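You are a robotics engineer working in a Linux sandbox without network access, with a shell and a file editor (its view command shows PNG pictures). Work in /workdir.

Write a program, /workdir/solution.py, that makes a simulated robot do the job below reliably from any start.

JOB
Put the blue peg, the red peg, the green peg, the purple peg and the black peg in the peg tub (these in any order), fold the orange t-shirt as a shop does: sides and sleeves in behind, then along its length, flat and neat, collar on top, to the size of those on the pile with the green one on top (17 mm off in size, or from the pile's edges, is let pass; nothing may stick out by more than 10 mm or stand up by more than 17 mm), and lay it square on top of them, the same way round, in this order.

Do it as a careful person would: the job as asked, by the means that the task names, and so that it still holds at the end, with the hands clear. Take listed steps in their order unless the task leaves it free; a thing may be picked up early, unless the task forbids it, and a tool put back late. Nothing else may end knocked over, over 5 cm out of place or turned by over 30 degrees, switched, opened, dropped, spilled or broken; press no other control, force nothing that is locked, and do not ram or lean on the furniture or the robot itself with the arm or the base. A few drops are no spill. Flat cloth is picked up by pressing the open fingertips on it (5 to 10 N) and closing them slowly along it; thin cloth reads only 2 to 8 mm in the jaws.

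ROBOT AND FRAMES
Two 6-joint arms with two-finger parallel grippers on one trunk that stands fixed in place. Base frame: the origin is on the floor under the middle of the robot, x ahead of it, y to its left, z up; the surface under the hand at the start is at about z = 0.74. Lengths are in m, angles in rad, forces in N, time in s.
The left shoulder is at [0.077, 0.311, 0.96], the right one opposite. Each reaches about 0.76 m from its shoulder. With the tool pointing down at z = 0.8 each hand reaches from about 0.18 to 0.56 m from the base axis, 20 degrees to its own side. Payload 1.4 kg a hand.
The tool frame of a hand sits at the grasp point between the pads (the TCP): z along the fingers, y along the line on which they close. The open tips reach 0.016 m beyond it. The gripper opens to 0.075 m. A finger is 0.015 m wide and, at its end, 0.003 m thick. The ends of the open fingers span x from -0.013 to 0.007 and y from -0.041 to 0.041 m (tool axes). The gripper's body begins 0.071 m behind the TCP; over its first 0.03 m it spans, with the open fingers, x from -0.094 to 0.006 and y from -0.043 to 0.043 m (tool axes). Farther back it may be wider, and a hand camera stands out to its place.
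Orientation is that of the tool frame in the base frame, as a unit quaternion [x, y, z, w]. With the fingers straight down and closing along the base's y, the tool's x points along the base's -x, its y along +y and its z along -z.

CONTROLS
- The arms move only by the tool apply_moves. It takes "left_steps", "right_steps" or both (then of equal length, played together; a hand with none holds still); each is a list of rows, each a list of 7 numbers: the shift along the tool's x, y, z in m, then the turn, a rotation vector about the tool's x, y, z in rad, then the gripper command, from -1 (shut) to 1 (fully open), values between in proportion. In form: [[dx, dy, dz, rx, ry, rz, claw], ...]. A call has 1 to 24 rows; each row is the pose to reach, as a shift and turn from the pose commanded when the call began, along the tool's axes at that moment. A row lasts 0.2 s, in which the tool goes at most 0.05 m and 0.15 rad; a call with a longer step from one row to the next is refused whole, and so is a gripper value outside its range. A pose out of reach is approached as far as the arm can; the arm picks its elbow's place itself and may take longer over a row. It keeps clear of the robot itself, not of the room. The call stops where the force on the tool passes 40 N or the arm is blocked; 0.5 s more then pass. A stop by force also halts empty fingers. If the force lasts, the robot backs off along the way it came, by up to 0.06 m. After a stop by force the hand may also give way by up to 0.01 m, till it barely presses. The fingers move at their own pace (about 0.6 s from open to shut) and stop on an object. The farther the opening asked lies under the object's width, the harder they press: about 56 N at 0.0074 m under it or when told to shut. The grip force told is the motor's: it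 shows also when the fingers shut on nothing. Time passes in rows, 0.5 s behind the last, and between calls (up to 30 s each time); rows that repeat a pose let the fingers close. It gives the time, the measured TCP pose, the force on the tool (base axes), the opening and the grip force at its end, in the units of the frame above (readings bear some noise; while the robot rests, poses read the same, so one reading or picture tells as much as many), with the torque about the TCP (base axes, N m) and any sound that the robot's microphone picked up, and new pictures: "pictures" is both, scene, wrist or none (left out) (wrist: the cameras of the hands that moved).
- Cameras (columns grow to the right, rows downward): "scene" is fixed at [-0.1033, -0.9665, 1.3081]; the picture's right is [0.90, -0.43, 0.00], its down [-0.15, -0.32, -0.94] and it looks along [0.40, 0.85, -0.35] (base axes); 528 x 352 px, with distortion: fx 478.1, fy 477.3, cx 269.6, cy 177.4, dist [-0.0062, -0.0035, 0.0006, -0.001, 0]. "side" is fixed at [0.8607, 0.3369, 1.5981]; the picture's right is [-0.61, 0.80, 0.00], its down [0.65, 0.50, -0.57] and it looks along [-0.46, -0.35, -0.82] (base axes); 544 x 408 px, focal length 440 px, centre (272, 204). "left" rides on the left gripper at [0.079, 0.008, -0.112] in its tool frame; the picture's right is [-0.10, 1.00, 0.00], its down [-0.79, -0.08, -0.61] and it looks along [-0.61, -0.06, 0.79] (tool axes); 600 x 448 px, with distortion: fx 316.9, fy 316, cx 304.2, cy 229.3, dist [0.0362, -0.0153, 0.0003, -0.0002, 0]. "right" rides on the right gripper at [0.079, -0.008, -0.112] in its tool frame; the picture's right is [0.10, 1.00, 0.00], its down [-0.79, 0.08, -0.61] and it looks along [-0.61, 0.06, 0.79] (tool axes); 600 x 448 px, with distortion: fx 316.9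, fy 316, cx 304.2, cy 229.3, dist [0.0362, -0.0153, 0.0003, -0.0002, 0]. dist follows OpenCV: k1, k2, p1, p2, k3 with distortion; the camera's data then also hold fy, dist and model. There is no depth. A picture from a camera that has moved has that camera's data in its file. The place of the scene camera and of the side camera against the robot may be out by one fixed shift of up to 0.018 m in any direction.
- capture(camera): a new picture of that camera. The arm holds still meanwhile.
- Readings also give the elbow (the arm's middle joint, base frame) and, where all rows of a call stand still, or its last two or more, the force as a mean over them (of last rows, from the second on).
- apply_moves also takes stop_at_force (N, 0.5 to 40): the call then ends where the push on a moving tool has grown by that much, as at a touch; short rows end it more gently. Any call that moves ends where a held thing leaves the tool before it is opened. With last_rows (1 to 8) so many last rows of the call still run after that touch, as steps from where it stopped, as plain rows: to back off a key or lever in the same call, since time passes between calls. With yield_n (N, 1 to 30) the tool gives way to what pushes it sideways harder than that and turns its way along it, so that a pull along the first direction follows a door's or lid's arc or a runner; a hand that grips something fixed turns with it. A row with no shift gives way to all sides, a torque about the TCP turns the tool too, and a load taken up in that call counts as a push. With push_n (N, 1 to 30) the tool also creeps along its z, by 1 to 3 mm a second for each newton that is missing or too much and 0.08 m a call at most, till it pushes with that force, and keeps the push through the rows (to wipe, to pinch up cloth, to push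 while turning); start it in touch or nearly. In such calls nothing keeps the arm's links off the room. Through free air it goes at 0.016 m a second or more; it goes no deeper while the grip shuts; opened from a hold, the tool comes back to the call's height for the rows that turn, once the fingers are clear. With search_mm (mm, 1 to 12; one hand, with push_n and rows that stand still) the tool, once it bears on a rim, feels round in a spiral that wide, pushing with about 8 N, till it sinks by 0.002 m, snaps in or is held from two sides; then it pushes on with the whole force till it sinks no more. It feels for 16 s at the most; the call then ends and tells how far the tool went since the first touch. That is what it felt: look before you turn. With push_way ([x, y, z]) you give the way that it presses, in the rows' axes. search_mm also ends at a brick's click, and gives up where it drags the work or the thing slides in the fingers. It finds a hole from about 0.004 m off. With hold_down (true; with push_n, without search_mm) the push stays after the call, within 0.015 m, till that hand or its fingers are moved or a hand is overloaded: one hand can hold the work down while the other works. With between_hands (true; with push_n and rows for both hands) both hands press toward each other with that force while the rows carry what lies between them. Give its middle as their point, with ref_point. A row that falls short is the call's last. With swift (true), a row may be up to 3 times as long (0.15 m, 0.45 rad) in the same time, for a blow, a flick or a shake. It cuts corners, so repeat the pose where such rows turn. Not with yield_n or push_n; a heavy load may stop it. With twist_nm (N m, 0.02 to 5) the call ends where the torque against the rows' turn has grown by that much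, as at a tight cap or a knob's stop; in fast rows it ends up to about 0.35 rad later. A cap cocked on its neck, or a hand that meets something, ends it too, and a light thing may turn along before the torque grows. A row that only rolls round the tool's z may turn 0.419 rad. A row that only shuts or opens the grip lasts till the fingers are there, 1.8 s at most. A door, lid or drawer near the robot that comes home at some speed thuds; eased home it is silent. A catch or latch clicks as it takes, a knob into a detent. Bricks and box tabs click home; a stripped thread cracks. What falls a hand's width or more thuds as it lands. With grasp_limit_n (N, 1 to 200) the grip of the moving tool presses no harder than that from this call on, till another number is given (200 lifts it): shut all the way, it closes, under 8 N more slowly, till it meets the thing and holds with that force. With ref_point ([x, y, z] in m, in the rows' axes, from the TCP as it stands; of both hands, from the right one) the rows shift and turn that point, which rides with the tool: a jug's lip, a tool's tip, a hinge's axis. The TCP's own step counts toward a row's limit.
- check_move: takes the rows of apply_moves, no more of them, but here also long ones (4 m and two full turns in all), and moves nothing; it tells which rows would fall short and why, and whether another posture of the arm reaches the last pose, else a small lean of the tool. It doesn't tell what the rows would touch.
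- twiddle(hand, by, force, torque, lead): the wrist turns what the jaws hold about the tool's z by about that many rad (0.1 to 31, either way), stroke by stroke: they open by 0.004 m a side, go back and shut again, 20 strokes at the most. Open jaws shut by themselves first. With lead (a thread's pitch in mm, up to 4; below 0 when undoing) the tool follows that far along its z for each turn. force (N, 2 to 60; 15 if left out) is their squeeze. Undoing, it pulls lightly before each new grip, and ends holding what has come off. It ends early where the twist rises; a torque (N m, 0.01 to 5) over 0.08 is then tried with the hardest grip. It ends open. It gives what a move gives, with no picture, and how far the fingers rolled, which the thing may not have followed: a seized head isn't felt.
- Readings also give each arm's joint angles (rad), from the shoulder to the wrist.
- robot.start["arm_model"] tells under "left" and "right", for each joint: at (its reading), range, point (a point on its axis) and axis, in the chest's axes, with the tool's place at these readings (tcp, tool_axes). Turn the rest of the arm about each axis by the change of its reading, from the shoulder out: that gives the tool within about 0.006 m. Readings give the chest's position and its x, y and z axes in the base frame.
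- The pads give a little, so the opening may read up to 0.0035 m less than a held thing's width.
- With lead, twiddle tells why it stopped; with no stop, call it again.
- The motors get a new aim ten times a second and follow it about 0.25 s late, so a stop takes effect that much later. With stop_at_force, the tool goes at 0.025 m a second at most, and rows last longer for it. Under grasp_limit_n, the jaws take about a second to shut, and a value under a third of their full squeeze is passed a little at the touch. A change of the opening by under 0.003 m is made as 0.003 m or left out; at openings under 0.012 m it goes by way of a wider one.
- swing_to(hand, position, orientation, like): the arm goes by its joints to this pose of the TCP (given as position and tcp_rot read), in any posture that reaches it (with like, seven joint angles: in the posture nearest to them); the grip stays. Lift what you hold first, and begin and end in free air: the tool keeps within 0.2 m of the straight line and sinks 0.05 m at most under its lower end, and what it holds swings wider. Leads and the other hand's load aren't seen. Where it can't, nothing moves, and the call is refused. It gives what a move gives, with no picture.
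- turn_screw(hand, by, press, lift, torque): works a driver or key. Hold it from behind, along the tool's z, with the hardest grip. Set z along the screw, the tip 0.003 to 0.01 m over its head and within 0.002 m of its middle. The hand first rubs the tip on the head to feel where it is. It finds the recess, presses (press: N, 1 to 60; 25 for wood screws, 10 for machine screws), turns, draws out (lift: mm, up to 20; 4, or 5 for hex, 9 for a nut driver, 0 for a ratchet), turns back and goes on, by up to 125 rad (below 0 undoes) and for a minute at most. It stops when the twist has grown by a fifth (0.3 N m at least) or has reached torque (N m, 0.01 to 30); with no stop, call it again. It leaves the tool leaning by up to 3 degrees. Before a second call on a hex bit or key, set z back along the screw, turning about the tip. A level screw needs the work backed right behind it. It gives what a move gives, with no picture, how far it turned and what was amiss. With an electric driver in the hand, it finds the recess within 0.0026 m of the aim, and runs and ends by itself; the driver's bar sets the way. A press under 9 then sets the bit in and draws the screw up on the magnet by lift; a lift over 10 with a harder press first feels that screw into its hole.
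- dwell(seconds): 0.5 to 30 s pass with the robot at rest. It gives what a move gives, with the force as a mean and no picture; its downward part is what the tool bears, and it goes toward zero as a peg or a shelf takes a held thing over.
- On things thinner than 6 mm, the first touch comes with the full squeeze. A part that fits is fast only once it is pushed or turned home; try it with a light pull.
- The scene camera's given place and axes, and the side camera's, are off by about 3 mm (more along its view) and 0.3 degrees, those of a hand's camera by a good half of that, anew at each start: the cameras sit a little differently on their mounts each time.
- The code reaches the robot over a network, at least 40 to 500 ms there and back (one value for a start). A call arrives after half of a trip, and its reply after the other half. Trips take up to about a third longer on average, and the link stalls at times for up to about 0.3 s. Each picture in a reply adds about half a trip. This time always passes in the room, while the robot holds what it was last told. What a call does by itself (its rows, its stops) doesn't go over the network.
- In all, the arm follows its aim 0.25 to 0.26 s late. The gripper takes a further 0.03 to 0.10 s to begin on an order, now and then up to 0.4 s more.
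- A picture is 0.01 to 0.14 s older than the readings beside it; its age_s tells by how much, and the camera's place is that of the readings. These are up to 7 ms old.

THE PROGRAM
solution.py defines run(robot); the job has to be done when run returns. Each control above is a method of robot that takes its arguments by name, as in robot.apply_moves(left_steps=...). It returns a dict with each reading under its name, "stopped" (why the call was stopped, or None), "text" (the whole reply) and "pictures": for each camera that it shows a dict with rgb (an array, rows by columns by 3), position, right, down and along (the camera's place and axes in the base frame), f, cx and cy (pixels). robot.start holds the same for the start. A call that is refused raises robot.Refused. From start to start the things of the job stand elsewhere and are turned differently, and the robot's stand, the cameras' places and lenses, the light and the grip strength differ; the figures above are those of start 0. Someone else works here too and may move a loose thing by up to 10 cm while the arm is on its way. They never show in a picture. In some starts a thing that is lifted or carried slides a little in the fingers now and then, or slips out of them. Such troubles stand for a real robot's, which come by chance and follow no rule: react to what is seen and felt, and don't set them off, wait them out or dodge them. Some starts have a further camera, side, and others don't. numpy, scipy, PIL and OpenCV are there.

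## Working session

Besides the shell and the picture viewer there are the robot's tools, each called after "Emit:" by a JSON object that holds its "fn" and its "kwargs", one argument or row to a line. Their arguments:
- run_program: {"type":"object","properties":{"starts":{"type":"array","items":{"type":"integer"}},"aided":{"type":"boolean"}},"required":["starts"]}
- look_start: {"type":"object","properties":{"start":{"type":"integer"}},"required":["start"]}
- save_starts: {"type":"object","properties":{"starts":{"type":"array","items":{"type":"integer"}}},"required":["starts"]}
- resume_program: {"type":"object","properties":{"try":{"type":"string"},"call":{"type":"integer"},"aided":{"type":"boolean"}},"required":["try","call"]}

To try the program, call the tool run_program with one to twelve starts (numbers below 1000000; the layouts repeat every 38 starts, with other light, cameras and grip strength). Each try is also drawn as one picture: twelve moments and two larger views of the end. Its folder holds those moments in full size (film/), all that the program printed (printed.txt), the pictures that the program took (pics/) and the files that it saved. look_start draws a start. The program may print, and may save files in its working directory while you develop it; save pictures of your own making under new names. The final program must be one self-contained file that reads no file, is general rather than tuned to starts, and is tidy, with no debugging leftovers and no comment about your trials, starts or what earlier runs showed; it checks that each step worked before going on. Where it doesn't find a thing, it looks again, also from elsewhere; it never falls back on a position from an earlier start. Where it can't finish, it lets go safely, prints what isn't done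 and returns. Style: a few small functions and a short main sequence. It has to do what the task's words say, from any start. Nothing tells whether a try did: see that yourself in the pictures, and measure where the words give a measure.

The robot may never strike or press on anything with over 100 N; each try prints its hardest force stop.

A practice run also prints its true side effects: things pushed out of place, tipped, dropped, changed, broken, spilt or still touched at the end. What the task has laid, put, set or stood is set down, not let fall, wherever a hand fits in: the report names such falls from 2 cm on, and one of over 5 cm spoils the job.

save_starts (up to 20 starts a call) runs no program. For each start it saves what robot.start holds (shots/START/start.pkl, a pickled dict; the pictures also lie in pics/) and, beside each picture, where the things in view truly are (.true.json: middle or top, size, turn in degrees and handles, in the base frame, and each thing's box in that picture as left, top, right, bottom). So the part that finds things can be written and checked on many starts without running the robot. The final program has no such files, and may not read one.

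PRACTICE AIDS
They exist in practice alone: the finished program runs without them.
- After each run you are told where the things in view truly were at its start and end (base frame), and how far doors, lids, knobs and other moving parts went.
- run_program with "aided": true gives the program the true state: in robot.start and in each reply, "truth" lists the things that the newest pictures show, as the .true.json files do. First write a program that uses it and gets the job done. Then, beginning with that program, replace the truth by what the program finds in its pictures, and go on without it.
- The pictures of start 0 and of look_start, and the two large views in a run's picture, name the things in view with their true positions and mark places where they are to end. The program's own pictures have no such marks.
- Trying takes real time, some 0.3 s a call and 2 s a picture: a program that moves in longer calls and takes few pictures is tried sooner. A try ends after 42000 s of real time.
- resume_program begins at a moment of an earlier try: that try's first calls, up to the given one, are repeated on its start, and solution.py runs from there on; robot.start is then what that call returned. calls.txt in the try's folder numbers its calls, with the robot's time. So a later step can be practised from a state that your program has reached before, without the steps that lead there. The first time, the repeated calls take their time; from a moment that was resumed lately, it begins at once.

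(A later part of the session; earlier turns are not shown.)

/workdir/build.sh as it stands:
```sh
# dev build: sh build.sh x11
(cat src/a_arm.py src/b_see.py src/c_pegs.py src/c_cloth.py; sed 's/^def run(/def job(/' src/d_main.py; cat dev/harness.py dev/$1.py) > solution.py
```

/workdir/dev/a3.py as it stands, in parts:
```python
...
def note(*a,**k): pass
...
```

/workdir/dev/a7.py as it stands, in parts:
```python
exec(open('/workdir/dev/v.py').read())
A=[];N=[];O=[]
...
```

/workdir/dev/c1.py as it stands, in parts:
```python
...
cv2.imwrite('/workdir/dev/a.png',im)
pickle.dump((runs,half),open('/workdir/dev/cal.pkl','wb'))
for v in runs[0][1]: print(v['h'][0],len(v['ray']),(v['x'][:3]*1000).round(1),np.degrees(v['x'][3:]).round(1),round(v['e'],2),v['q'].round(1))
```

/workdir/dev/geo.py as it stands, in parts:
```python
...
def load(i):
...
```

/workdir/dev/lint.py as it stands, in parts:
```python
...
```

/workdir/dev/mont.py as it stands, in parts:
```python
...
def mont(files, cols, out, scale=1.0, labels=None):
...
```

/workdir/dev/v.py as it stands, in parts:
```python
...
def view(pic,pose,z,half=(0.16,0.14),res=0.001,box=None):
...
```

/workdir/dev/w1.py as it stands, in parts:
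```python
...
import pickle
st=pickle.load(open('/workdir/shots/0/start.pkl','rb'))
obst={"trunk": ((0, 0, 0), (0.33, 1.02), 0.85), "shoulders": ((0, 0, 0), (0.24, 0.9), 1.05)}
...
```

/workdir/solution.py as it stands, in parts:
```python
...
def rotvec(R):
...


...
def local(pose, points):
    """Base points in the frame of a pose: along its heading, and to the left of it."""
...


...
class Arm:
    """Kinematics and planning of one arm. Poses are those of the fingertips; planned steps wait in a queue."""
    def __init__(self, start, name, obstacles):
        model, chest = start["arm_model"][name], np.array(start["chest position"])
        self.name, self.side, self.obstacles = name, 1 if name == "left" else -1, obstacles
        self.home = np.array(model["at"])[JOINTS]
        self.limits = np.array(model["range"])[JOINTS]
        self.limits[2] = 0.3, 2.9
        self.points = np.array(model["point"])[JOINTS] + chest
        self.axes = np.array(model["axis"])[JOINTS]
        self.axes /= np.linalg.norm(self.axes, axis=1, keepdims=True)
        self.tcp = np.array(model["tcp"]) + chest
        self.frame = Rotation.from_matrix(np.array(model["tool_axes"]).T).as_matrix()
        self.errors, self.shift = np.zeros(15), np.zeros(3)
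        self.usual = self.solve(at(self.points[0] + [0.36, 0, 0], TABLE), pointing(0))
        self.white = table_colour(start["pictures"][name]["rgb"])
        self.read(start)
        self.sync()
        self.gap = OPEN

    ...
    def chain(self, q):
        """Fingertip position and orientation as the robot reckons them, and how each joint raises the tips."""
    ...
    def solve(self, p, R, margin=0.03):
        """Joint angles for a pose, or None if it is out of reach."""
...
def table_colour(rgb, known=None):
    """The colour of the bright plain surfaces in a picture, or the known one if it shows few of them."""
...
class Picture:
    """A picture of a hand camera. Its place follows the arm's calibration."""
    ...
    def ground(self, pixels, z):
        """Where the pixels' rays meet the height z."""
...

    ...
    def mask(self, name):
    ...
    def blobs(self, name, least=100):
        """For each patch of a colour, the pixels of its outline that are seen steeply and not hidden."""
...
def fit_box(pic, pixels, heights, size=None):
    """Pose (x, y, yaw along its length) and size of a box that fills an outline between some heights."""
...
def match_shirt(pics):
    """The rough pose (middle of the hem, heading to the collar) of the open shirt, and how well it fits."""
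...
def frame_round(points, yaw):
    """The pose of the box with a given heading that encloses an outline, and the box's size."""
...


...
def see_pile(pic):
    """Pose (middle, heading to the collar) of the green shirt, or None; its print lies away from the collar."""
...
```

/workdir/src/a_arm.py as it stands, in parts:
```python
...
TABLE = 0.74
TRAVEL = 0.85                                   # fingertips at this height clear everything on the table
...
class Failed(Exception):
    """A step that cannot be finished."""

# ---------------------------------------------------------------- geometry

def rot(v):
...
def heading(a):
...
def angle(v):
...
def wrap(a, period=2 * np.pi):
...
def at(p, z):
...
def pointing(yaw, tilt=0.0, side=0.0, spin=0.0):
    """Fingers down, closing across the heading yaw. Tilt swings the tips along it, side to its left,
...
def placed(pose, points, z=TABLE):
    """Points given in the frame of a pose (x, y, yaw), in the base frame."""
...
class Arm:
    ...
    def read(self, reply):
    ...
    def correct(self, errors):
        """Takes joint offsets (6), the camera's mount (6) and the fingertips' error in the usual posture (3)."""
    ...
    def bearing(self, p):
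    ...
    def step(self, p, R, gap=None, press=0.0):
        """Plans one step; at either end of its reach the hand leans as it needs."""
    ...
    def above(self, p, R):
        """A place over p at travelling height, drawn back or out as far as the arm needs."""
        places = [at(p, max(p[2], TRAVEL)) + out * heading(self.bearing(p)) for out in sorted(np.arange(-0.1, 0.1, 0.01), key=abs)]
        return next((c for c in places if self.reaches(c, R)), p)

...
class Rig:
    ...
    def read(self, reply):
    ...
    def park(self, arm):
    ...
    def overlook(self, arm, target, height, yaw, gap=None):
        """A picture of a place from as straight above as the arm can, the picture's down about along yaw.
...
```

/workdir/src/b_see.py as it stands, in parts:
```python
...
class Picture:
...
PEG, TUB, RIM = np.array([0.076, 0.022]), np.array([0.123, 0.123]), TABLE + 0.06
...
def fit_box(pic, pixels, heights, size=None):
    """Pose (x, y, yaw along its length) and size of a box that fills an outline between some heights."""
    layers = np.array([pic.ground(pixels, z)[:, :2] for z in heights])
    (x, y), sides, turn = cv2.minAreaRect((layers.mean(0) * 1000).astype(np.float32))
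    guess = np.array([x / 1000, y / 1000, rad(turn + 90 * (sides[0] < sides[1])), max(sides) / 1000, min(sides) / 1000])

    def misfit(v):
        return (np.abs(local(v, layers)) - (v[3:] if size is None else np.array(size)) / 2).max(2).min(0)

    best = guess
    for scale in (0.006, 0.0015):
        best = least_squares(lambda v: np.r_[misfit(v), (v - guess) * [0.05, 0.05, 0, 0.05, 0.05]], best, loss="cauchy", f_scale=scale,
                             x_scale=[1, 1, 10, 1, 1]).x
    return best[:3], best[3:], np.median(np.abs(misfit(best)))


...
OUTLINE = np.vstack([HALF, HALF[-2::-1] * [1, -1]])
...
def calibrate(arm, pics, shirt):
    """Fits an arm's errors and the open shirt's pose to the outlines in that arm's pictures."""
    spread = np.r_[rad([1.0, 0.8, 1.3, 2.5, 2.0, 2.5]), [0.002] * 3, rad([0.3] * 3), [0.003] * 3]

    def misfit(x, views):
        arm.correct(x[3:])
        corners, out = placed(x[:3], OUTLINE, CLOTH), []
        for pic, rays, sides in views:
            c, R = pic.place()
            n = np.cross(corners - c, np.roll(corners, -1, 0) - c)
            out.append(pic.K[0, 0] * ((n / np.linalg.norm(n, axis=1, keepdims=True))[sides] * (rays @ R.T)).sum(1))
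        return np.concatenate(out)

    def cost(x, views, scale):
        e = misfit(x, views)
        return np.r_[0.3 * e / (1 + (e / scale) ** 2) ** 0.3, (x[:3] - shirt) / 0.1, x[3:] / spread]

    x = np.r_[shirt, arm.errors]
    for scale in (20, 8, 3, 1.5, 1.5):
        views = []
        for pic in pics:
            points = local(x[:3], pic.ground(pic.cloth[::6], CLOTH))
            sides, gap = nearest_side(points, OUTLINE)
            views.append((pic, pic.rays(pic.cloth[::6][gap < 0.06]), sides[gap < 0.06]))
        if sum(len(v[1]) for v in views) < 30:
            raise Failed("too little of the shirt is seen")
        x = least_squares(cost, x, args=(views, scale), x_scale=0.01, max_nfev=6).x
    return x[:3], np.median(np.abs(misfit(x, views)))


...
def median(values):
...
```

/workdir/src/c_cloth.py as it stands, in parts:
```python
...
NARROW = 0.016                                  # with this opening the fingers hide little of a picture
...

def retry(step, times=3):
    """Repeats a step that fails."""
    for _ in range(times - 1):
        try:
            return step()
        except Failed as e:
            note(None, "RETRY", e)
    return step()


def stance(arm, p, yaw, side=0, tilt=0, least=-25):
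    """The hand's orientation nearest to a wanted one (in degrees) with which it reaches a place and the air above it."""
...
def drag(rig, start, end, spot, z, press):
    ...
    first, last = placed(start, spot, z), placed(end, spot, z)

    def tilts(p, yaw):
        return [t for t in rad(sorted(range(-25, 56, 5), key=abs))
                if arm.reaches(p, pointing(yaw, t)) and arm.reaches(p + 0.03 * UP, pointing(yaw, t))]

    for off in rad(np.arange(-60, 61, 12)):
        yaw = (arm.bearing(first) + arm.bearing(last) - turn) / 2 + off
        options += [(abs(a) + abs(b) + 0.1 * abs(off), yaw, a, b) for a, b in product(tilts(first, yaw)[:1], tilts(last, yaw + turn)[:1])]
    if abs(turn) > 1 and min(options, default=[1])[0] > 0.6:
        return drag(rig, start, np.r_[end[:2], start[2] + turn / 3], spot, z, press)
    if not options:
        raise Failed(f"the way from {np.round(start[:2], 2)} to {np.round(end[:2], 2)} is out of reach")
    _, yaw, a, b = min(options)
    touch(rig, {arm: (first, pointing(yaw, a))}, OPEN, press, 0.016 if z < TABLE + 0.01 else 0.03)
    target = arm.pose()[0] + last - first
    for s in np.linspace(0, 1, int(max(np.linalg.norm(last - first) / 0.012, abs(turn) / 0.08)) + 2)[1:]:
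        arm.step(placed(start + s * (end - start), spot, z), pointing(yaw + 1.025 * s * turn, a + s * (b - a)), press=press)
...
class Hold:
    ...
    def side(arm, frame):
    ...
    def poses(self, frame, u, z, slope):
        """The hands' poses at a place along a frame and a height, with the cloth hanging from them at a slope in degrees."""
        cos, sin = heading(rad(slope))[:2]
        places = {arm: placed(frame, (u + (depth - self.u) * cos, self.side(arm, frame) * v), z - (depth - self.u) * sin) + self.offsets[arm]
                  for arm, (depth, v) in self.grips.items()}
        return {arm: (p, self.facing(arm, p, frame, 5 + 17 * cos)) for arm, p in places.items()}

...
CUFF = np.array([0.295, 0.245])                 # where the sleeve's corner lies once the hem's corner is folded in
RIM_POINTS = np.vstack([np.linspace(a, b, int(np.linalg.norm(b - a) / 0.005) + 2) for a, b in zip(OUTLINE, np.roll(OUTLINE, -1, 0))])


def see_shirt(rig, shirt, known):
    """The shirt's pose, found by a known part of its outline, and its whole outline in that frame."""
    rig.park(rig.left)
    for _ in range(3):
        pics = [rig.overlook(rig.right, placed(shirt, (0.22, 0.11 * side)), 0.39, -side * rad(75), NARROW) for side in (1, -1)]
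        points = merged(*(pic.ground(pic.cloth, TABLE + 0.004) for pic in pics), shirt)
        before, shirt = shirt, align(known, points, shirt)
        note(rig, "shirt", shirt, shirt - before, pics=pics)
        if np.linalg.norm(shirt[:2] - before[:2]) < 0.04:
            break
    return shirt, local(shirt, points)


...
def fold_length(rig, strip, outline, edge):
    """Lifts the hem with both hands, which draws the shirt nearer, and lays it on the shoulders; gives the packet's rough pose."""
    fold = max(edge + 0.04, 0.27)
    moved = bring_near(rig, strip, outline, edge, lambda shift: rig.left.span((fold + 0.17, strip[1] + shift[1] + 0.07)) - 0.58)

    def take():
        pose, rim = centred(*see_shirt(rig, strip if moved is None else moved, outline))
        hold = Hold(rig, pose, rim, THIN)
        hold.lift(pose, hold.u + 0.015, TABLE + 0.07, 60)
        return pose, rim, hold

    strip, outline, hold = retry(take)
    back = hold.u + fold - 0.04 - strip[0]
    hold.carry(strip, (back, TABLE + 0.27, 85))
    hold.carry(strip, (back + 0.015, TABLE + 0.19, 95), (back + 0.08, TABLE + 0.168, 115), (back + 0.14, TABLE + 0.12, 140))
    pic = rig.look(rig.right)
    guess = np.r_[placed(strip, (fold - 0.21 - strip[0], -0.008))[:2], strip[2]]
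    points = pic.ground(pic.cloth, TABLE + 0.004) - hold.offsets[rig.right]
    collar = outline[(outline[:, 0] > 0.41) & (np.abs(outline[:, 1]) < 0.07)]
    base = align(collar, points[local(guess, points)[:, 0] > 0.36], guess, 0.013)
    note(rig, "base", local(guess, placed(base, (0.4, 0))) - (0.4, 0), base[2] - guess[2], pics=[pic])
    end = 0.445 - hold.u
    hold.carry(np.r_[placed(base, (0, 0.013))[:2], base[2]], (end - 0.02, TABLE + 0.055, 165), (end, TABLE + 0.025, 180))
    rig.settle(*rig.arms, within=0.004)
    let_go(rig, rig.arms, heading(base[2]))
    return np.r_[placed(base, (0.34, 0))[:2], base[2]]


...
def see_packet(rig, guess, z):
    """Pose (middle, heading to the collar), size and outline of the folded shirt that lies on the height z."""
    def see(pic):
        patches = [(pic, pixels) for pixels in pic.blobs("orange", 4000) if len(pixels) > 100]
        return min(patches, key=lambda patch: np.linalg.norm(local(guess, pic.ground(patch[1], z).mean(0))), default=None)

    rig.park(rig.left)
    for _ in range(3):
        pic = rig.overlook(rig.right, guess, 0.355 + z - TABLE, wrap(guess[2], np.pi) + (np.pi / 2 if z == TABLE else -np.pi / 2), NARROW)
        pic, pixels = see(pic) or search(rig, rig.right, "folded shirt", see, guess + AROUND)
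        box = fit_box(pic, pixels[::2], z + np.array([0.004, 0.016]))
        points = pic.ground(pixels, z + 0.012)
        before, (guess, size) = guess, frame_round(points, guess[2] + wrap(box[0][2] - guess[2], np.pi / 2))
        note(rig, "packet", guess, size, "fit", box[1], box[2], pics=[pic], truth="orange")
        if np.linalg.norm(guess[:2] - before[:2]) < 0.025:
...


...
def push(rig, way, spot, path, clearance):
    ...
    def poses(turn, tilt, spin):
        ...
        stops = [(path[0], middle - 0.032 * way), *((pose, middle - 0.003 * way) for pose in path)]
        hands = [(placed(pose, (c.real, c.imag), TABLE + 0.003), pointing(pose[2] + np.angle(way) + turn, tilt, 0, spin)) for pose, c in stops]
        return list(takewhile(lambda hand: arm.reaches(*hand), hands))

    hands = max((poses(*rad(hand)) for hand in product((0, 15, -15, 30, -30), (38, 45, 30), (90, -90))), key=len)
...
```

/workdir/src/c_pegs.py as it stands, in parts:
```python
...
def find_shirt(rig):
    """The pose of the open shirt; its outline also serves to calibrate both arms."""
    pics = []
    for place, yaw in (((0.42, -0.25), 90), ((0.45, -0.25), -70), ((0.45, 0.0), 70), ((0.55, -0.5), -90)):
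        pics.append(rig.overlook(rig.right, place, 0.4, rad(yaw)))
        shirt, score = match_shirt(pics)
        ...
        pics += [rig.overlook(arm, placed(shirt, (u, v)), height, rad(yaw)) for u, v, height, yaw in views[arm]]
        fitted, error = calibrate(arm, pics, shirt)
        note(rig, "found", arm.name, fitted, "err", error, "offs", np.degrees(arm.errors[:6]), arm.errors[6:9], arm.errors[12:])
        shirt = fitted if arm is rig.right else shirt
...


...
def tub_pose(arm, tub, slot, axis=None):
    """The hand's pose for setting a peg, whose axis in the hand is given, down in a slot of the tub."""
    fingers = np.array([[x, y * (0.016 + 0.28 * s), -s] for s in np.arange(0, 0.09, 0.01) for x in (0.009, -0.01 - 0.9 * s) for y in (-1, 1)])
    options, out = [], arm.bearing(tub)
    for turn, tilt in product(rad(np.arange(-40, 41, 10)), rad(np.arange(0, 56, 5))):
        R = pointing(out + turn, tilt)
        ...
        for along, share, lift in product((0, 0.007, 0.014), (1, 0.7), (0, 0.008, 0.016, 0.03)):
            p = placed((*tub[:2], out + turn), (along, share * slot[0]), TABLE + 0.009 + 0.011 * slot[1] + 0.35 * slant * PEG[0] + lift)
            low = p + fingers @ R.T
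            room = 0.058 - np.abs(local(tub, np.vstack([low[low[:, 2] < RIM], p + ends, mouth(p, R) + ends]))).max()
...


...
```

```bash
cd /workdir; python3 - <<'E'
def edit(p,*pairs):
    s=open(p).read()
    for a,b in pairs:
        assert s.count(a)==1,a; s=s.replace(a,b)
    open(p,'w').write(s)
RETRY='''def retry(step, times=3):
    """Repeats a step that fails."""
    for _ in range(times - 1):
        try:
            return step()
        except Failed as e:
            note(None, "RETRY", e)
    return step()


'''
edit('src/a_arm.py',
 ('# ---------------------------------------------------------------- geometry\n',RETRY+'# ---------------------------------------------------------------- geometry\n'),
 ('''        places = [at(p, max(p[2], TRAVEL)) + out * heading(self.bearing(p)) for out in sorted(np.arange(-0.1, 0.1, 0.01), key=abs)]
''','''        shifts = sorted(np.arange(-0.1, 0.1, 0.01), key=abs)
        places = [at(p, max(p[2], TRAVEL)) + out * heading(self.bearing(p)) for out in shifts]
'''))
edit('src/b_see.py',
 ('''        best = least_squares(lambda v: np.r_[misfit(v), (v - guess) * [0.05, 0.05, 0, 0.05, 0.05]], best, loss="cauchy", f_scale=scale,
                             x_scale=[1, 1, 10, 1, 1]).x
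''','''        best = least_squares(lambda v: np.r_[misfit(v), (v - guess) * [0.05, 0.05, 0, 0.05, 0.05]], best,
                             loss="cauchy", f_scale=scale, x_scale=[1, 1, 10, 1, 1]).x
'''),
 ('''    return x[:3], np.median(np.abs(misfit(x, views)))
''','''    if np.median(np.abs(misfit(x, views))) > 3:
        arm.correct(np.zeros(15))
        raise Failed("the pictures of the shirt do not agree")
    return x[:3]
'''))
edit('src/c_pegs.py',
 ('''        fitted, error = calibrate(arm, pics, shirt)
        note(rig, "found", arm.name, fitted, "err", error, "offs"''','''        fitted = calibrate(arm, pics, shirt)
        note(rig, "found", arm.name, fitted, "offs"'''),
 ('''    pics = []
    for place, yaw in''','''    pics = []
    rig.park(rig.left)
    for place, yaw in'''),
 ('''    fingers = np.array([[x, y * (0.016 + 0.28 * s), -s] for s in np.arange(0, 0.09, 0.01) for x in (0.009, -0.01 - 0.9 * s) for y in (-1, 1)])
''','''    fingers = np.array([[x, y * (0.016 + 0.28 * s), -s]
                        for s in np.arange(0, 0.09, 0.01) for x in (0.009, -0.01 - 0.9 * s) for y in (-1, 1)])
'''),
 ('''            p = placed((*tub[:2], out + turn), (along, share * slot[0]), TABLE + 0.009 + 0.011 * slot[1] + 0.35 * slant * PEG[0] + lift)
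''','''            z = TABLE + 0.009 + 0.011 * slot[1] + 0.35 * slant * PEG[0] + lift
            p = placed((*tub[:2], out + turn), (along, share * slot[0]), z)
'''))
edit('src/c_cloth.py',
 (RETRY,''),
 ('''        options += [(abs(a) + abs(b) + 0.1 * abs(off), yaw, a, b) for a, b in product(tilts(first, yaw)[:1], tilts(last, yaw + turn)[:1])]
''','''        pairs = product(tilts(first, yaw)[:1], tilts(last, yaw + turn)[:1])
        options += [(abs(a) + abs(b) + 0.1 * abs(off), yaw, a, b) for a, b in pairs]
'''),
 ('''        places = {arm: placed(frame, (u + (depth - self.u) * cos, self.side(arm, frame) * v), z - (depth - self.u) * sin) + self.offsets[arm]
                  for arm, (depth, v) in self.grips.items()}
''','''        places = {arm: placed(frame, (u + (depth - self.u) * cos, self.side(arm, frame) * v), z - (depth - self.u) * sin)
                  + self.offsets[arm] for arm, (depth, v) in self.grips.items()}
'''),
 ('''RIM_POINTS = np.vstack([np.linspace(a, b, int(np.linalg.norm(b - a) / 0.005) + 2) for a, b in zip(OUTLINE, np.roll(OUTLINE, -1, 0))])
''','''RIM_POINTS = np.vstack([np.linspace(a, b, int(np.linalg.norm(b - a) / 0.005) + 2)
                        for a, b in zip(OUTLINE, np.roll(OUTLINE, -1, 0))])
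'''),
 ('''and lays it on the shoulders; gives the packet's rough pose."""''','''and lays it on the shoulders; gives its rough pose."""'''),
 ('''        pic = rig.overlook(rig.right, guess, 0.355 + z - TABLE, wrap(guess[2], np.pi) + (np.pi / 2 if z == TABLE else -np.pi / 2), NARROW)
''','''        yaw = wrap(guess[2], np.pi) + (np.pi / 2 if z == TABLE else -np.pi / 2)
        pic = rig.overlook(rig.right, guess, 0.355 + z - TABLE, yaw, NARROW)
'''),
 ('''        hands = [(placed(pose, (c.real, c.imag), TABLE + 0.003), pointing(pose[2] + np.angle(way) + turn, tilt, 0, spin)) for pose, c in stops]
''','''        hands = [(placed(pose, (c.real, c.imag), TABLE + 0.003), pointing(pose[2] + np.angle(way) + turn, tilt, 0, spin))
                 for pose, c in stops]
'''))
edit('src/d_main.py',
 ('''        rig.park(rig.left)
        shirt = find_shirt(rig)
''','''        shirt = retry(lambda: find_shirt(rig))
'''))
E
sh build.sh x11; sh dev/fk.sh 1 17 30; python3 tidy.py; python3 dev/lint.py; python3 dev/fake.py 1 17 30 4; mkdir -p old/026; cp src/* solution.py old/026/
```

```text
1 [569.2| 16] #304 home [0.0023 0.0143] 5.8556 [574.4| 16] FINISHED
17 [674.8| 36] #367 home [0.0217 0.0051] 6.9084 [679.2| 36] FINISHED
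30 [618.2| 53] #339 home [0.0068 0.0043] 0.7144 [622.6| 53] FINISHED
long drag 33
long stack 35
unused function run
1 t 574
17 t 679
30 t 623
4 t 590
```

Emit:
{"fn": "run_program", "kwargs": {
  "starts": [512,513,514,515,516,517,518,519,520,521,522,523],
  "aided": false
}}

```text
start 512: the program ran to its end; ended at 765 s after 377 calls; force stops 0; side effects: none; picture: runs/026_start512/film.png
truly, at the start (base frame, m): blue peg middle [0.453, 0.229, 0.748], turned -17.0 degrees; peg tub top [0.606, 0.103, 0.744], turned 149.0 degrees; red peg middle [0.321, 0.088, 0.748], turned -3.0 degrees; green peg middle [0.343, -0.002, 0.748], turned -30.0 degrees; purple peg middle [0.437, 0.131, 0.748], turned 3.0 degrees; black peg middle [0.437, 0.004, 0.748], turned -2.0 degrees; orange t-shirt middle [0.527, -0.284, 0.742], its own corners (two of the hem, then the upper outer ends) [[0.295, -0.451, 0.742], [0.296, -0.118, 0.742], [0.642, -0.032, 0.743], [0.642, -0.537, 0.743]], the middle of its top edge [0.73, -0.284, 0.742], 100% lying open; peg tub middle [0.606, 0.103, 0.77], turned -121.0 degrees
truly, at the end (base frame, m): blue peg middle [0.603, 0.123, 0.768], turned -20.0 degrees; red peg middle [0.563, 0.08, 0.752], turned -41.0 degrees; green peg middle [0.62, 0.117, 0.752], turned -20.0 degrees; purple peg middle [0.59, 0.088, 0.752], turned -36.0 degrees; black peg middle [0.601, 0.1, 0.769], turned -23.0 degrees; orange t-shirt middle [0.418, -0.688, 0.794], its own corners (two of the hem, then the upper outer ends) [[0.528, -0.691, 0.786], [0.494, -0.782, 0.79], [0.471, -0.664, 0.792], [0.432, -0.754, 0.795]], the middle of its top edge [0.521, -0.721, 0.787], 27% lying open; folded green t-shirt middle [0.419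, -0.692, 0.771], turned -113.0 degrees; folded cream t-shirt middle [0.419, -0.683, 0.75], turned -116.0 degrees

start 513: the program ran to its end; ended at 646 s after 369 calls; force stops 0; side effects: none; picture: runs/026_start513/film.png
truly, at the start (base frame, m): blue peg middle [0.431, 0.2, 0.748], turned 21.0 degrees; peg tub top [0.656, 0.11, 0.744], turned 176.0 degrees; red peg middle [0.409, -0.027, 0.748], turned -31.0 degrees; green peg middle [0.301, 0.045, 0.748], turned 25.0 degrees; purple peg middle [0.51, 0.058, 0.748], turned 17.0 degrees; black peg middle [0.407, 0.061, 0.748], turned 105.0 degrees; orange t-shirt middle [0.551, -0.266, 0.742], its own corners (two of the hem, then the upper outer ends) [[0.325, -0.44, 0.742], [0.314, -0.108, 0.742], [0.657, -0.01, 0.743], [0.674, -0.514, 0.743]], the middle of its top edge [0.754, -0.259, 0.742], 100% lying open; peg tub middle [0.656, 0.11, 0.77], turned -94.0 degrees
truly, at the end (base frame, m): blue peg middle [0.65, 0.131, 0.768], turned -8.0 degrees; peg tub top [0.657, 0.104, 0.744], turned 176.0 degrees; red peg middle [0.649, 0.124, 0.752], turned -3.0 degrees; green peg middle [0.645, 0.057, 0.752], turned 175.0 degrees; purple peg middle [0.666, 0.1, 0.755], turned -6.0 degrees; black peg middle [0.648, 0.08, 0.755], turned 166.0 degrees; orange t-shirt middle [0.558, -0.735, 0.795], its own corners (two of the hem, then the upper outer ends) [[0.645, -0.696, 0.794], [0.657, -0.762, 0.786], [0.591, -0.675, 0.793], [0.595, -0.771, 0.795]], the middle of its top edge [0.66, -0.699, 0.785], 27% lying open

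start 514: the program ran to its end; ended at 633 s after 373 calls; force stops 0; side effects: none; picture: runs/026_start514/film.png
truly, at the start (base frame, m): blue peg middle [0.321, 0.304, 0.748], turned -24.0 degrees; peg tub top [0.535, 0.185, 0.744], turned 160.0 degrees; red peg middle [0.38, 0.116, 0.748], turned 25.0 degrees; green peg middle [0.253, 0.184, 0.748], turned -41.0 degrees; purple peg middle [0.362, 0.23, 0.748], turned -16.0 degrees; black peg middle [0.364, 0.053, 0.748], turned -6.0 degrees; orange t-shirt middle [0.495, -0.196, 0.742], its own corners (two of the hem, then the upper outer ends) [[0.266, -0.366, 0.742], [0.261, -0.033, 0.742], [0.606, 0.058, 0.743], [0.613, -0.447, 0.743]], the middle of its top edge [0.698, -0.193, 0.742], 100% lying open; peg tub middle [0.535, 0.185, 0.77], turned -110.0 degrees
truly, at the end (base frame, m): blue peg middle [0.539, 0.182, 0.784], turned -15.0 degrees; peg tub top [0.536, 0.185, 0.744], turned 160.0 degrees; red peg middle [0.542, 0.2, 0.768], turned -13.0 degrees; green peg middle [0.53, 0.159, 0.752], turned -19.0 degrees; purple peg middle [0.534, 0.159, 0.768], turned -4.0 degrees; black peg middle [0.541, 0.199, 0.752], turned -14.0 degrees; orange t-shirt middle [0.514, -0.636, 0.794], its own corners (two of the hem, then the upper outer ends) [[0.597, -0.596, 0.791], [0.605, -0.642, 0.789], [0.53, -0.571, 0.791], [0.571, -0.677, 0.801]], the middle of its top edge [0.624, -0.597, 0.782], 28% lying open; peg tub middle [0.536, 0.185, 0.77], turned -110.0 degrees; folded green t-shirt middle [0.518, -0.633, 0.771], turned -74.0 degrees; folded cream t-shirt middle [0.518, -0.625, 0.75], turned -77.0 degrees

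start 515: the program ran to its end; ended at 618 s after 348 calls; force stops 0; side effects: none; picture: runs/026_start515/film.png
truly, at the start (base frame, m): blue peg middle [0.304, 0.343, 0.748], turned 172.0 degrees; peg tub top [0.618, 0.227, 0.744], turned -148.0 degrees; red peg middle [0.288, 0.292, 0.748], turned -7.0 degrees; green peg middle [0.267, 0.082, 0.748], turned -31.0 degrees; purple peg middle [0.478, 0.309, 0.748], turned 72.0 degrees; black peg middle [0.405, 0.093, 0.748], turned -4.0 degrees; orange t-shirt middle [0.436, -0.123, 0.742], its own corners (two of the hem, then the upper outer ends) [[0.211, -0.298, 0.742], [0.198, 0.034, 0.742], [0.541, 0.134, 0.743], [0.561, -0.371, 0.743]], the middle of its top edge [0.639, -0.115, 0.742], 100% lying open; peg tub middle [0.618, 0.227, 0.77], turned -58.0 degrees
truly, at the end (base frame, m): blue peg middle [0.611, 0.233, 0.752], turned 170.0 degrees; peg tub top [0.616, 0.223, 0.744], turned -148.0 degrees; red peg middle [0.633, 0.248, 0.755], turned -15.0 degrees; green peg middle [0.622, 0.195, 0.752], turned 2.0 degrees; purple peg middle [0.623, 0.174, 0.763], turned 32.0 degrees; black peg middle [0.61, 0.226, 0.768], turned -8.0 degrees; orange t-shirt middle [0.398, -0.56, 0.793], its own corners (two of the hem, then the upper outer ends) [[0.5, -0.536, 0.788], [0.488, -0.606, 0.791], [0.434, -0.51, 0.79], [0.425, -0.616, 0.796]], the middle of its top edge [0.513, -0.57, 0.783], 27% lying open; folded green t-shirt middle [0.4, -0.568, 0.771], turned -100.0 degrees; folded cream t-shirt middle [0.399, -0.57, 0.75], turned -102.0 degrees; peg tub middle [0.616, 0.223, 0.77], turned -58.0 degrees

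start 516: the program ran to its end; ended at 690 s after 371 calls; force stops 0; side effects: none; picture: runs/026_start516/film.png
truly, at the start (base frame, m): blue peg middle [0.221, 0.232, 0.748], turned -13.0 degrees; peg tub top [0.52, 0.131, 0.744], turned -167.0 degrees; red peg middle [0.209, 0.156, 0.748], turned -9.0 degrees; green peg middle [0.229, 0.041, 0.748], turned 23.0 degrees; purple peg middle [0.322, 0.238, 0.748], turned -48.0 degrees; black peg middle [0.337, 0.005, 0.748], turned 16.0 degrees; orange t-shirt middle [0.419, -0.206, 0.742], its own corners (two of the hem, then the upper outer ends) [[0.185, -0.369, 0.742], [0.191, -0.036, 0.742], [0.538, 0.044, 0.743], [0.529, -0.461, 0.743]], the middle of its top edge [0.622, -0.21, 0.742], 100% lying open; peg tub middle [0.52, 0.131, 0.77], turned -77.0 degrees
truly, at the end (base frame, m): blue peg middle [0.498, 0.1, 0.752], turned -30.0 degrees; peg tub top [0.519, 0.131, 0.744], turned -167.0 degrees; red peg middle [0.531, 0.152, 0.752], turned -30.0 degrees; green peg middle [0.527, 0.148, 0.768], turned -19.0 degrees; purple peg middle [0.512, 0.117, 0.752], turned -25.0 degrees; black peg middle [0.516, 0.123, 0.771], turned -24.0 degrees; orange t-shirt middle [0.395, -0.683, 0.793], its own corners (two of the hem, then the upper outer ends) [[0.46, -0.588, 0.786], [0.498, -0.71, 0.79], [0.415, -0.627, 0.8], [0.474, -0.697, 0.799]], the middle of its top edge [0.51, -0.672, 0.776], 30% lying open; folded green t-shirt middle [0.39, -0.685, 0.771], turned -72.0 degrees; folded cream t-shirt middle [0.39, -0.678, 0.75], turned -76.0 degrees; peg tub middle [0.519, 0.131, 0.77], turned -77.0 degrees
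Not done: lay it square on the pile (the shirt measures [0.226 0.209] m and lies up to 0.013 m off the pile's edges).

start 517: the program ran to its end; ended at 683 s after 374 calls; force stops 0; side effects: none; picture: runs/026_start517/film.png
truly, at the start (base frame, m): blue peg middle [0.401, 0.206, 0.748], turned 32.0 degrees; peg tub top [0.68, 0.114, 0.744], turned 167.0 degrees; red peg middle [0.379, 0.115, 0.748], turned 4.0 degrees; green peg middle [0.389, 0.02, 0.748], turned -8.0 degrees; purple peg middle [0.544, 0.153, 0.748], turned -19.0 degrees; black peg middle [0.485, 0.004, 0.748], turned 19.0 degrees; orange t-shirt middle [0.539, -0.273, 0.742], its own corners (two of the hem, then the upper outer ends) [[0.319, -0.454, 0.742], [0.297, -0.122, 0.742], [0.637, -0.014, 0.743], [0.67, -0.517, 0.743]], the middle of its top edge [0.741, -0.26, 0.742], 100% lying open
truly, at the end (base frame, m): blue peg middle [0.68, 0.103, 0.755], turned -10.0 degrees; peg tub top [0.678, 0.115, 0.744], turned 168.0 degrees; red peg middle [0.693, 0.132, 0.752], turned -10.0 degrees; green peg middle [0.672, 0.077, 0.752], turned -16.0 degrees; purple peg middle [0.679, 0.132, 0.768], turned -6.0 degrees; black peg middle [0.687, 0.106, 0.774], turned -5.0 degrees; orange t-shirt middle [0.478, -0.736, 0.797], its own corners (two of the hem, then the upper outer ends) [[0.588, -0.733, 0.787], [0.544, -0.805, 0.787], [0.531, -0.713, 0.795], [0.496, -0.806, 0.807]], the middle of its top edge [0.581, -0.78, 0.783], 27% lying open

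start 518: the program ran to its end; ended at 663 s after 375 calls; force stops 0; side effects: none; picture: runs/026_start518/film.png
truly, at the start (base frame, m): blue peg middle [0.423, 0.27, 0.748], turned -20.0 degrees; peg tub top [0.707, 0.121, 0.744], turned 154.0 degrees; red peg middle [0.36, 0.149, 0.748], turned -1.0 degrees; green peg middle [0.41, -0.002, 0.748], turned 12.0 degrees; purple peg middle [0.406, 0.198, 0.748], turned 175.0 degrees; black peg middle [0.437, 0.092, 0.748], turned -7.0 degrees; orange t-shirt middle [0.609, -0.233, 0.742], its own corners (two of the hem, then the upper outer ends) [[0.388, -0.413, 0.742], [0.368, -0.081, 0.742], [0.708, 0.026, 0.743], [0.739, -0.478, 0.743]], the middle of its top edge [0.811, -0.221, 0.742], 100% lying open; peg tub middle [0.707, 0.121, 0.77], turned -116.0 degrees
truly, at the end (base frame, m): blue peg middle [0.7, 0.12, 0.772], turned -16.0 degrees; peg tub top [0.707, 0.123, 0.744], turned 153.0 degrees; red peg middle [0.691, 0.079, 0.752], turned -21.0 degrees; green peg middle [0.724, 0.143, 0.752], turned -14.0 degrees; purple peg middle [0.712, 0.094, 0.752], turned 160.0 degrees; black peg middle [0.715, 0.114, 0.755], turned -23.0 degrees; orange t-shirt middle [0.581, -0.634, 0.794], its own corners (two of the hem, then the upper outer ends) [[0.672, -0.568, 0.786], [0.682, -0.692, 0.787], [0.635, -0.594, 0.795], [0.613, -0.687, 0.797]], the middle of its top edge [0.693, -0.634, 0.783], 28% lying open

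start 519: the program ran to its end; ended at 825 s after 380 calls; force stops 0; side effects: none; picture: runs/026_start519/film.png
truly, at the start (base frame, m): blue peg middle [0.396, 0.295, 0.748], turned 64.0 degrees; peg tub top [0.662, 0.175, 0.744], turned 152.0 degrees; red peg middle [0.344, 0.197, 0.748], turned 0.0 degrees; green peg middle [0.412, 0.032, 0.748], turned -4.0 degrees; purple peg middle [0.491, 0.303, 0.748], turned 85.0 degrees; black peg middle [0.395, 0.092, 0.748], turned 31.0 degrees; orange t-shirt middle [0.535, -0.177, 0.742], its own corners (two of the hem, then the upper outer ends) [[0.312, -0.355, 0.742], [0.295, -0.022, 0.742], [0.637, 0.081, 0.743], [0.662, -0.423, 0.743]], the middle of its top edge [0.738, -0.166, 0.742], 100% lying open
truly, at the end (base frame, m): blue peg middle [0.672, 0.175, 0.755], turned -16.0 degrees; peg tub top [0.662, 0.175, 0.744], turned 152.0 degrees; red peg middle [0.648, 0.132, 0.752], turned -32.0 degrees; green peg middle [0.669, 0.198, 0.752], turned -14.0 degrees; purple peg middle [0.662, 0.173, 0.773], turned -7.0 degrees; black peg middle [0.655, 0.15, 0.755], turned -30.0 degrees; orange t-shirt middle [0.533, -0.605, 0.797], its own corners (two of the hem, then the upper outer ends) [[0.593, -0.53, 0.79], [0.645, -0.587, 0.787], [0.535, -0.528, 0.799], [0.599, -0.636, 0.804]], the middle of its top edge [0.623, -0.546, 0.783], 25% lying open; folded green t-shirt middle [0.539, -0.605, 0.771], turned -56.0 degrees; folded cream t-shirt middle [0.535, -0.606, 0.75], turned -59.0 degrees

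start 520: the program ran to its end; ended at 733 s after 400 calls; force stops 0; side effects: none; picture: runs/026_start520/film.png
truly, at the start (base frame, m): blue peg middle [0.311, 0.212, 0.748], turned 13.0 degrees; peg tub top [0.541, 0.076, 0.744], turned 152.0 degrees; red peg middle [0.362, 0.014, 0.748], turned 2.0 degrees; green peg middle [0.256, -0.035, 0.748], turned 178.0 degrees; purple peg middle [0.324, 0.142, 0.748], turned 18.0 degrees; black peg middle [0.279, 0.072, 0.748], turned -1.0 degrees; orange t-shirt middle [0.445, -0.3, 0.742], its own corners (two of the hem, then the upper outer ends) [[0.214, -0.467, 0.742], [0.213, -0.134, 0.742], [0.559, -0.048, 0.743], [0.558, -0.552, 0.742]], the middle of its top edge [0.648, -0.3, 0.742], 100% lying open; peg tub middle [0.541, 0.076, 0.77], turned -118.0 degrees
truly, at the end (base frame, m): blue peg middle [0.541, 0.073, 0.755], turned -29.0 degrees; peg tub top [0.545, 0.082, 0.744], turned 150.0 degrees; red peg middle [0.558, 0.098, 0.768], turned -30.0 degrees; green peg middle [0.526, 0.055, 0.752], turned 147.0 degrees; purple peg middle [0.521, 0.037, 0.755], turned -30.0 degrees; black peg middle [0.557, 0.104, 0.752], turned -17.0 degrees; orange t-shirt middle [0.46, -0.734, 0.797], its own corners (two of the hem, then the upper outer ends) [[0.564, -0.709, 0.789], [0.537, -0.805, 0.786], [0.508, -0.689, 0.792], [0.494, -0.787, 0.813]], the middle of its top edge [0.574, -0.744, 0.783], 27% lying open; peg tub middle [0.545, 0.082, 0.77], turned -120.0 degrees; folded green t-shirt middle [0.473, -0.737, 0.771], turned -97.0 degrees

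start 521: the program ran to its end; ended at 628 s after 358 calls; force stops 0; side effects: none; picture: runs/026_start521/film.png
truly, at the start (base frame, m): blue peg middle [0.205, 0.288, 0.748], turned 33.0 degrees; peg tub top [0.512, 0.18, 0.744], turned 172.0 degrees; red peg middle [0.245, 0.086, 0.748], turned -14.0 degrees; green peg middle [0.207, 0.153, 0.748], turned -22.0 degrees; purple peg middle [0.345, 0.286, 0.748], turned -13.0 degrees; black peg middle [0.342, 0.183, 0.748], turned -9.0 degrees; orange t-shirt middle [0.413, -0.2, 0.742], its own corners (two of the hem, then the upper outer ends) [[0.183, -0.369, 0.742], [0.18, -0.036, 0.742], [0.525, 0.053, 0.743], [0.53, -0.451, 0.743]], the middle of its top edge [0.616, -0.198, 0.742], 100% lying open; peg tub middle [0.512, 0.18, 0.77], turned -98.0 degrees
truly, at the end (base frame, m): blue peg middle [0.509, 0.184, 0.755], turned -20.0 degrees; red peg middle [0.522, 0.206, 0.752], turned -16.0 degrees; green peg middle [0.508, 0.159, 0.752], turned -16.0 degrees; purple peg middle [0.536, 0.226, 0.755], turned -7.0 degrees; black peg middle [0.506, 0.129, 0.755], turned -8.0 degrees; orange t-shirt middle [0.382, -0.576, 0.796], its own corners (two of the hem, then the upper outer ends) [[0.478, -0.537, 0.789], [0.445, -0.635, 0.786], [0.421, -0.522, 0.796], [0.42, -0.625, 0.802]], the middle of its top edge [0.505, -0.582, 0.783], 28% lying open; folded green t-shirt middle [0.401, -0.577, 0.771], turned -92.0 degrees; folded cream t-shirt middle [0.401, -0.577, 0.75], turned -94.0 degrees; peg tub middle [0.512, 0.18, 0.77], turned -98.0 degrees
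Not done: lay it square on the pile (the shirt measures [0.242 0.186] m and lies up to 0.020 m off the pile's edges).

start 522: the program ran to its end; ended at 776 s after 353 calls; force stops 0; side effects: none; picture: runs/026_start522/film.png
truly, at the start (base frame, m): blue peg middle [0.313, 0.163, 0.748], turned 19.0 degrees; red peg middle [0.338, -0.082, 0.748], turned -29.0 degrees; green peg middle [0.278, 0.016, 0.748], turned 32.0 degrees; purple peg middle [0.495, 0.095, 0.748], turned 1.0 degrees; black peg middle [0.385, 0.065, 0.748], turned -16.0 degrees; orange t-shirt middle [0.521, -0.334, 0.742], its own corners (two of the hem, then the upper outer ends) [[0.293, -0.506, 0.742], [0.286, -0.173, 0.742], [0.63, -0.079, 0.743], [0.641, -0.584, 0.743]], the middle of its top edge [0.724, -0.33, 0.742], 100% lying open; peg tub middle [0.636, 0.053, 0.77], turned -90.0 degrees
truly, at the end (base frame, m): blue peg middle [0.636, 0.07, 0.752], turned 8.0 degrees; red peg middle [0.637, 0.053, 0.784], turned -26.0 degrees; green peg middle [0.643, 0.018, 0.752], turned 174.0 degrees; purple peg middle [0.639, 0.065, 0.768], turned 5.0 degrees; black peg middle [0.65, 0.015, 0.768], turned -9.0 degrees; orange t-shirt middle [0.357, -0.764, 0.793], its own corners (two of the hem, then the upper outer ends) [[0.454, -0.79, 0.791], [0.408, -0.859, 0.786], [0.425, -0.744, 0.791], [0.363, -0.825, 0.795]], the middle of its top edge [0.45, -0.832, 0.783], 28% lying open; folded green t-shirt middle [0.363, -0.769, 0.771], turned -123.0 degrees; folded cream t-shirt middle [0.362, -0.762, 0.75], turned -126.0 degrees

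start 523: the program ran to its end; ended at 671 s after 332 calls; force stops 0; side effects: none; picture: runs/026_start523/film.png
truly, at the start (base frame, m): blue peg middle [0.287, 0.274, 0.748], turned 2.0 degrees; peg tub top [0.619, 0.186, 0.744], turned 149.0 degrees; red peg middle [0.245, 0.198, 0.748], turned -4.0 degrees; green peg middle [0.276, 0.066, 0.748], turned -24.0 degrees; purple peg middle [0.428, 0.263, 0.748], turned 9.0 degrees; black peg middle [0.417, 0.172, 0.748], turned 123.0 degrees; orange t-shirt middle [0.508, -0.202, 0.742], its own corners (two of the hem, then the upper outer ends) [[0.275, -0.367, 0.742], [0.278, -0.034, 0.742], [0.625, 0.049, 0.743], [0.621, -0.456, 0.743]], the middle of its top edge [0.711, -0.204, 0.742], 100% lying open; peg tub middle [0.619, 0.186, 0.77], turned -121.0 degrees
truly, at the end (base frame, m): blue peg middle [0.612, 0.158, 0.768], turned -19.0 degrees; green peg middle [0.63, 0.214, 0.752], turned 1.0 degrees; purple peg middle [0.644, 0.207, 0.768], turned -12.0 degrees; black peg middle [0.623, 0.182, 0.755], turned 157.0 degrees; orange t-shirt middle [0.407, -0.565, 0.798], its own corners (two of the hem, then the upper outer ends) [[0.496, -0.557, 0.786], [0.486, -0.611, 0.789], [0.455, -0.52, 0.795], [0.423, -0.625, 0.806]], the middle of its top edge [0.508, -0.581, 0.786], 24% lying open; folded green t-shirt middle [0.418, -0.564, 0.771], turned -95.0 degrees; folded cream t-shirt middle [0.417, -0.566, 0.75], turned -98.0 degrees; peg tub middle [0.619, 0.186, 0.77], turned -121.0 degrees
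Not done: lay it square on the pile (the shirt measures [0.213 0.171] m and lies up to 0.013 m off the pile's edges).
```

```bash
cd /workdir; ls runs/026_start521; ls runs/026_start521/pics | tail -30 | tr '\n' ' '; grep -c capture runs/026_start521/calls.txt; ls runs/026_start521/pics/*.png | wc -l; cat dev/ld.py
```

```text
calls.txt
film
film.png
pics
printed.txt
solution.py
285_right.json 285_right.png 287_right.json 287_right.png 297_right.json 297_right.png 300_right.json 300_right.png 302_left.json 302_left.png 305_right.json 305_right.png 309_right.json 309_right.png 311_right.json 311_right.png 313_left.json 313_left.png 330_right.json 330_right.png 343_right.json 343_right.png 361_right.json 361_right.png 375_right.json 375_right.png 391_right.json 391_right.png 402_right.json 402_right.png 68
72
"""Loads a try's pictures as Picture objects. exec after the solution's code."""
import pickle, glob, json, os, sys
sys.path.insert(0,'/workdir/dev'); from mont import mont
np.set_printoptions(precision=4,suppress=True,linewidth=190)
def load_run(d):
    if not d.startswith('/'): d=glob.glob('/workdir/runs/'+d)[-1]
    st, log = pickle.load(open(d + '/log.pkl', 'rb'))
    arms = {h: Arm(st, h, {}) for h in ('left', 'right')}
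    files = sorted(f for f in glob.glob(d + '/pics/*.png') if not os.path.basename(f).startswith('000'))
    pics = []
    for i, (name, kw, r) in enumerate(log):
        if 'left_joint angles' in r:
            for a in arms.values(): a.read(r)
        if name == 'capture':
            f = files.pop(0); assert kw['camera'] in f, (f, kw)
            if kw['camera'] not in arms: continue
            data = json.load(open(f[:-4] + '.json')); data['rgb'] = cv2.imread(f)[..., ::-1].copy()
            p = Picture(data, arms[kw['camera']]); p.call = i + 1; p.truth = r.get('truth'); p.file = f; p.rgb=data['rgb']
            pics.append(p)
    return st, arms, pics, log
def shirt_of(truth):
    c = np.array([t for t in truth if 'orange' in t['name']][0]['own_corners'])[:, :2]
    v = (c[1] - c[0]) + (c[2] - c[3]); return np.r_[(c[0] + c[1]) / 2, angle(v) - np.pi / 2]
def load_005(s):
    d = f'/workdir/runs/005_start{s}'; st = pickle.load(open(d + '/start.pkl', 'rb')); L = pickle.load(open(d + '/log.pkl', 'rb'))
    arms = {h: Arm(st, h, {}) for h in ('left', 'right')}; pics = []
    for tag, cmd, r in L:
        for a in arms.values(): a.read(r)
        for h, p in r.get('pictures', {}).items():
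            if h in arms: pics.append(Picture(p, arms[h])); pics[-1].truth = r.get('truth'); pics[-1].rgb=p['rgb']
    return st, arms, pics
```

```bash
cd /workdir; cat > dev/u.py <<'E'
"""Loads an unaided try from its pictures alone."""
exec(open('/workdir/dev/v.py').read())
ST=pickle.load(open('/workdir/shots/0/start.pkl','rb'))
class URun:
    def __init__(s,d):
        s.d=d; s.name=d.split('/')[-1].replace('start',''); s.arms={h:Arm(ST,h,{}) for h in('left','right')}; s.pics=[]
        M={h:Picture(ST['pictures'][h],a).mount for h,a in s.arms.items()}
        calls=[l.split() for l in open(d+'/calls.txt')]; caps=[int(c[0]) for c in calls if c[-1]=='capture']; s.time={int(c[0]):float(c[1]) for c in calls}
        for h,a in s.arms.items(): a.white=table_colour(cv2.imread(d+'/pics/000_%s.png'%h)[...,::-1])
        for f,c in zip(sorted(f for f in glob.glob(d+'/pics/*.png') if '/000_' not in f),caps):
            h=f[:-4].split('_')[-1]; a=s.arms[h]; data=json.load(open(f[:-4]+'.json')); data['rgb']=cv2.imread(f)[...,::-1].copy()
            R=Rotation.from_matrix(np.array([data['right'],data['down'],data['along']]).T@M[h][1].T).as_matrix(); tip=np.array(data['position'])-R@M[h][0]
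            q=a.solve(tip,R,-1); q=a.usual if q is None else q
            a.q=least_squares(lambda q:np.r_[a.chain(q)[0]-tip,0.2*rotvec(a.chain(q)[1].T@R)],q).x
            p=Picture(data,a); p.call=c; p.rgb=data['rgb']; p.file=f; s.pics.append(p)
        cache=d+'/cal.pkl'
        if not os.path.exists(cache):
            first=next(i for i,p in enumerate(s.pics) if p.arm.name=='left'); shirt=match_shirt(s.pics[:first-4])[0]
            shirt=calibrate(s.arms['right'],s.pics[:first],shirt); calibrate(s.arms['left'],s.pics[first:first+5],shirt)
            pickle.dump({h:a.errors for h,a in s.arms.items()},open(cache,'wb'))
        for h,e in pickle.load(open(cache,'rb')).items(): s.arms[h].correct(e)
        L=[i for i,p in enumerate(s.pics) if p.arm.name=='left']; s.L=L
        s.laid=s.pics[L[-1]+1]; s.before=s.pics[L[-1]-2]
        i=max(i for i in L if i<L[-1] and s.pics[i].mask('green').sum()>8000); s.pilepic=s.pics[i-1]; s.pile=see_pile(s.pilepic)
def runs(pat): return [URun(d) for g in pat.split(',') for d in sorted(glob.glob('/workdir/runs/'+g))]
E
cat > dev/u1.py <<'E'
exec(open('/workdir/dev/u.py').read())
F=[];L=[]
for r in runs(sys.argv[1]):
    p=r.laid; px=max(p.blobs('orange',4000),key=len); box=fit_box(p,px[::2],0.782+np.array([0.004,0.016])); pts=p.ground(px,0.794)
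    pose,size=frame_round(pts,r.pile[2]+wrap(box[0][2]-r.pile[2],np.pi/2)); lo,hi=np.percentile(local(r.pile,pts),[1,99],axis=0)
    print(r.name,'size',((size-[0,0.004])*1e3).round(),'centre',(local(r.pile,pose)*1e3).round(),'rot %.1f'%np.degrees(pose[2]-r.pile[2]),'edges fold/collar/right/left',(np.array([-lo[0]-0.1145,hi[0]-0.1145,-lo[1]-0.0965,hi[1]-0.0965])*1e3).round())
    F+=[view(p,r.pile,0.797,box=(0.229,0.189),res=0.0008,half=(0.145,0.125))]; L+=[r.name]
mont(F,5,'/workdir/dev/a.png',1,L)
E
time python3 dev/u1.py '026*'; stat -c '%y %n' runs/026*/calls.txt runs/026*/solution.py | sort | cut -c12-19,36-
```

```text
Still running in the background as job /tmp/bash_jobs.1000/23b113b06612 (pid 21446).
```

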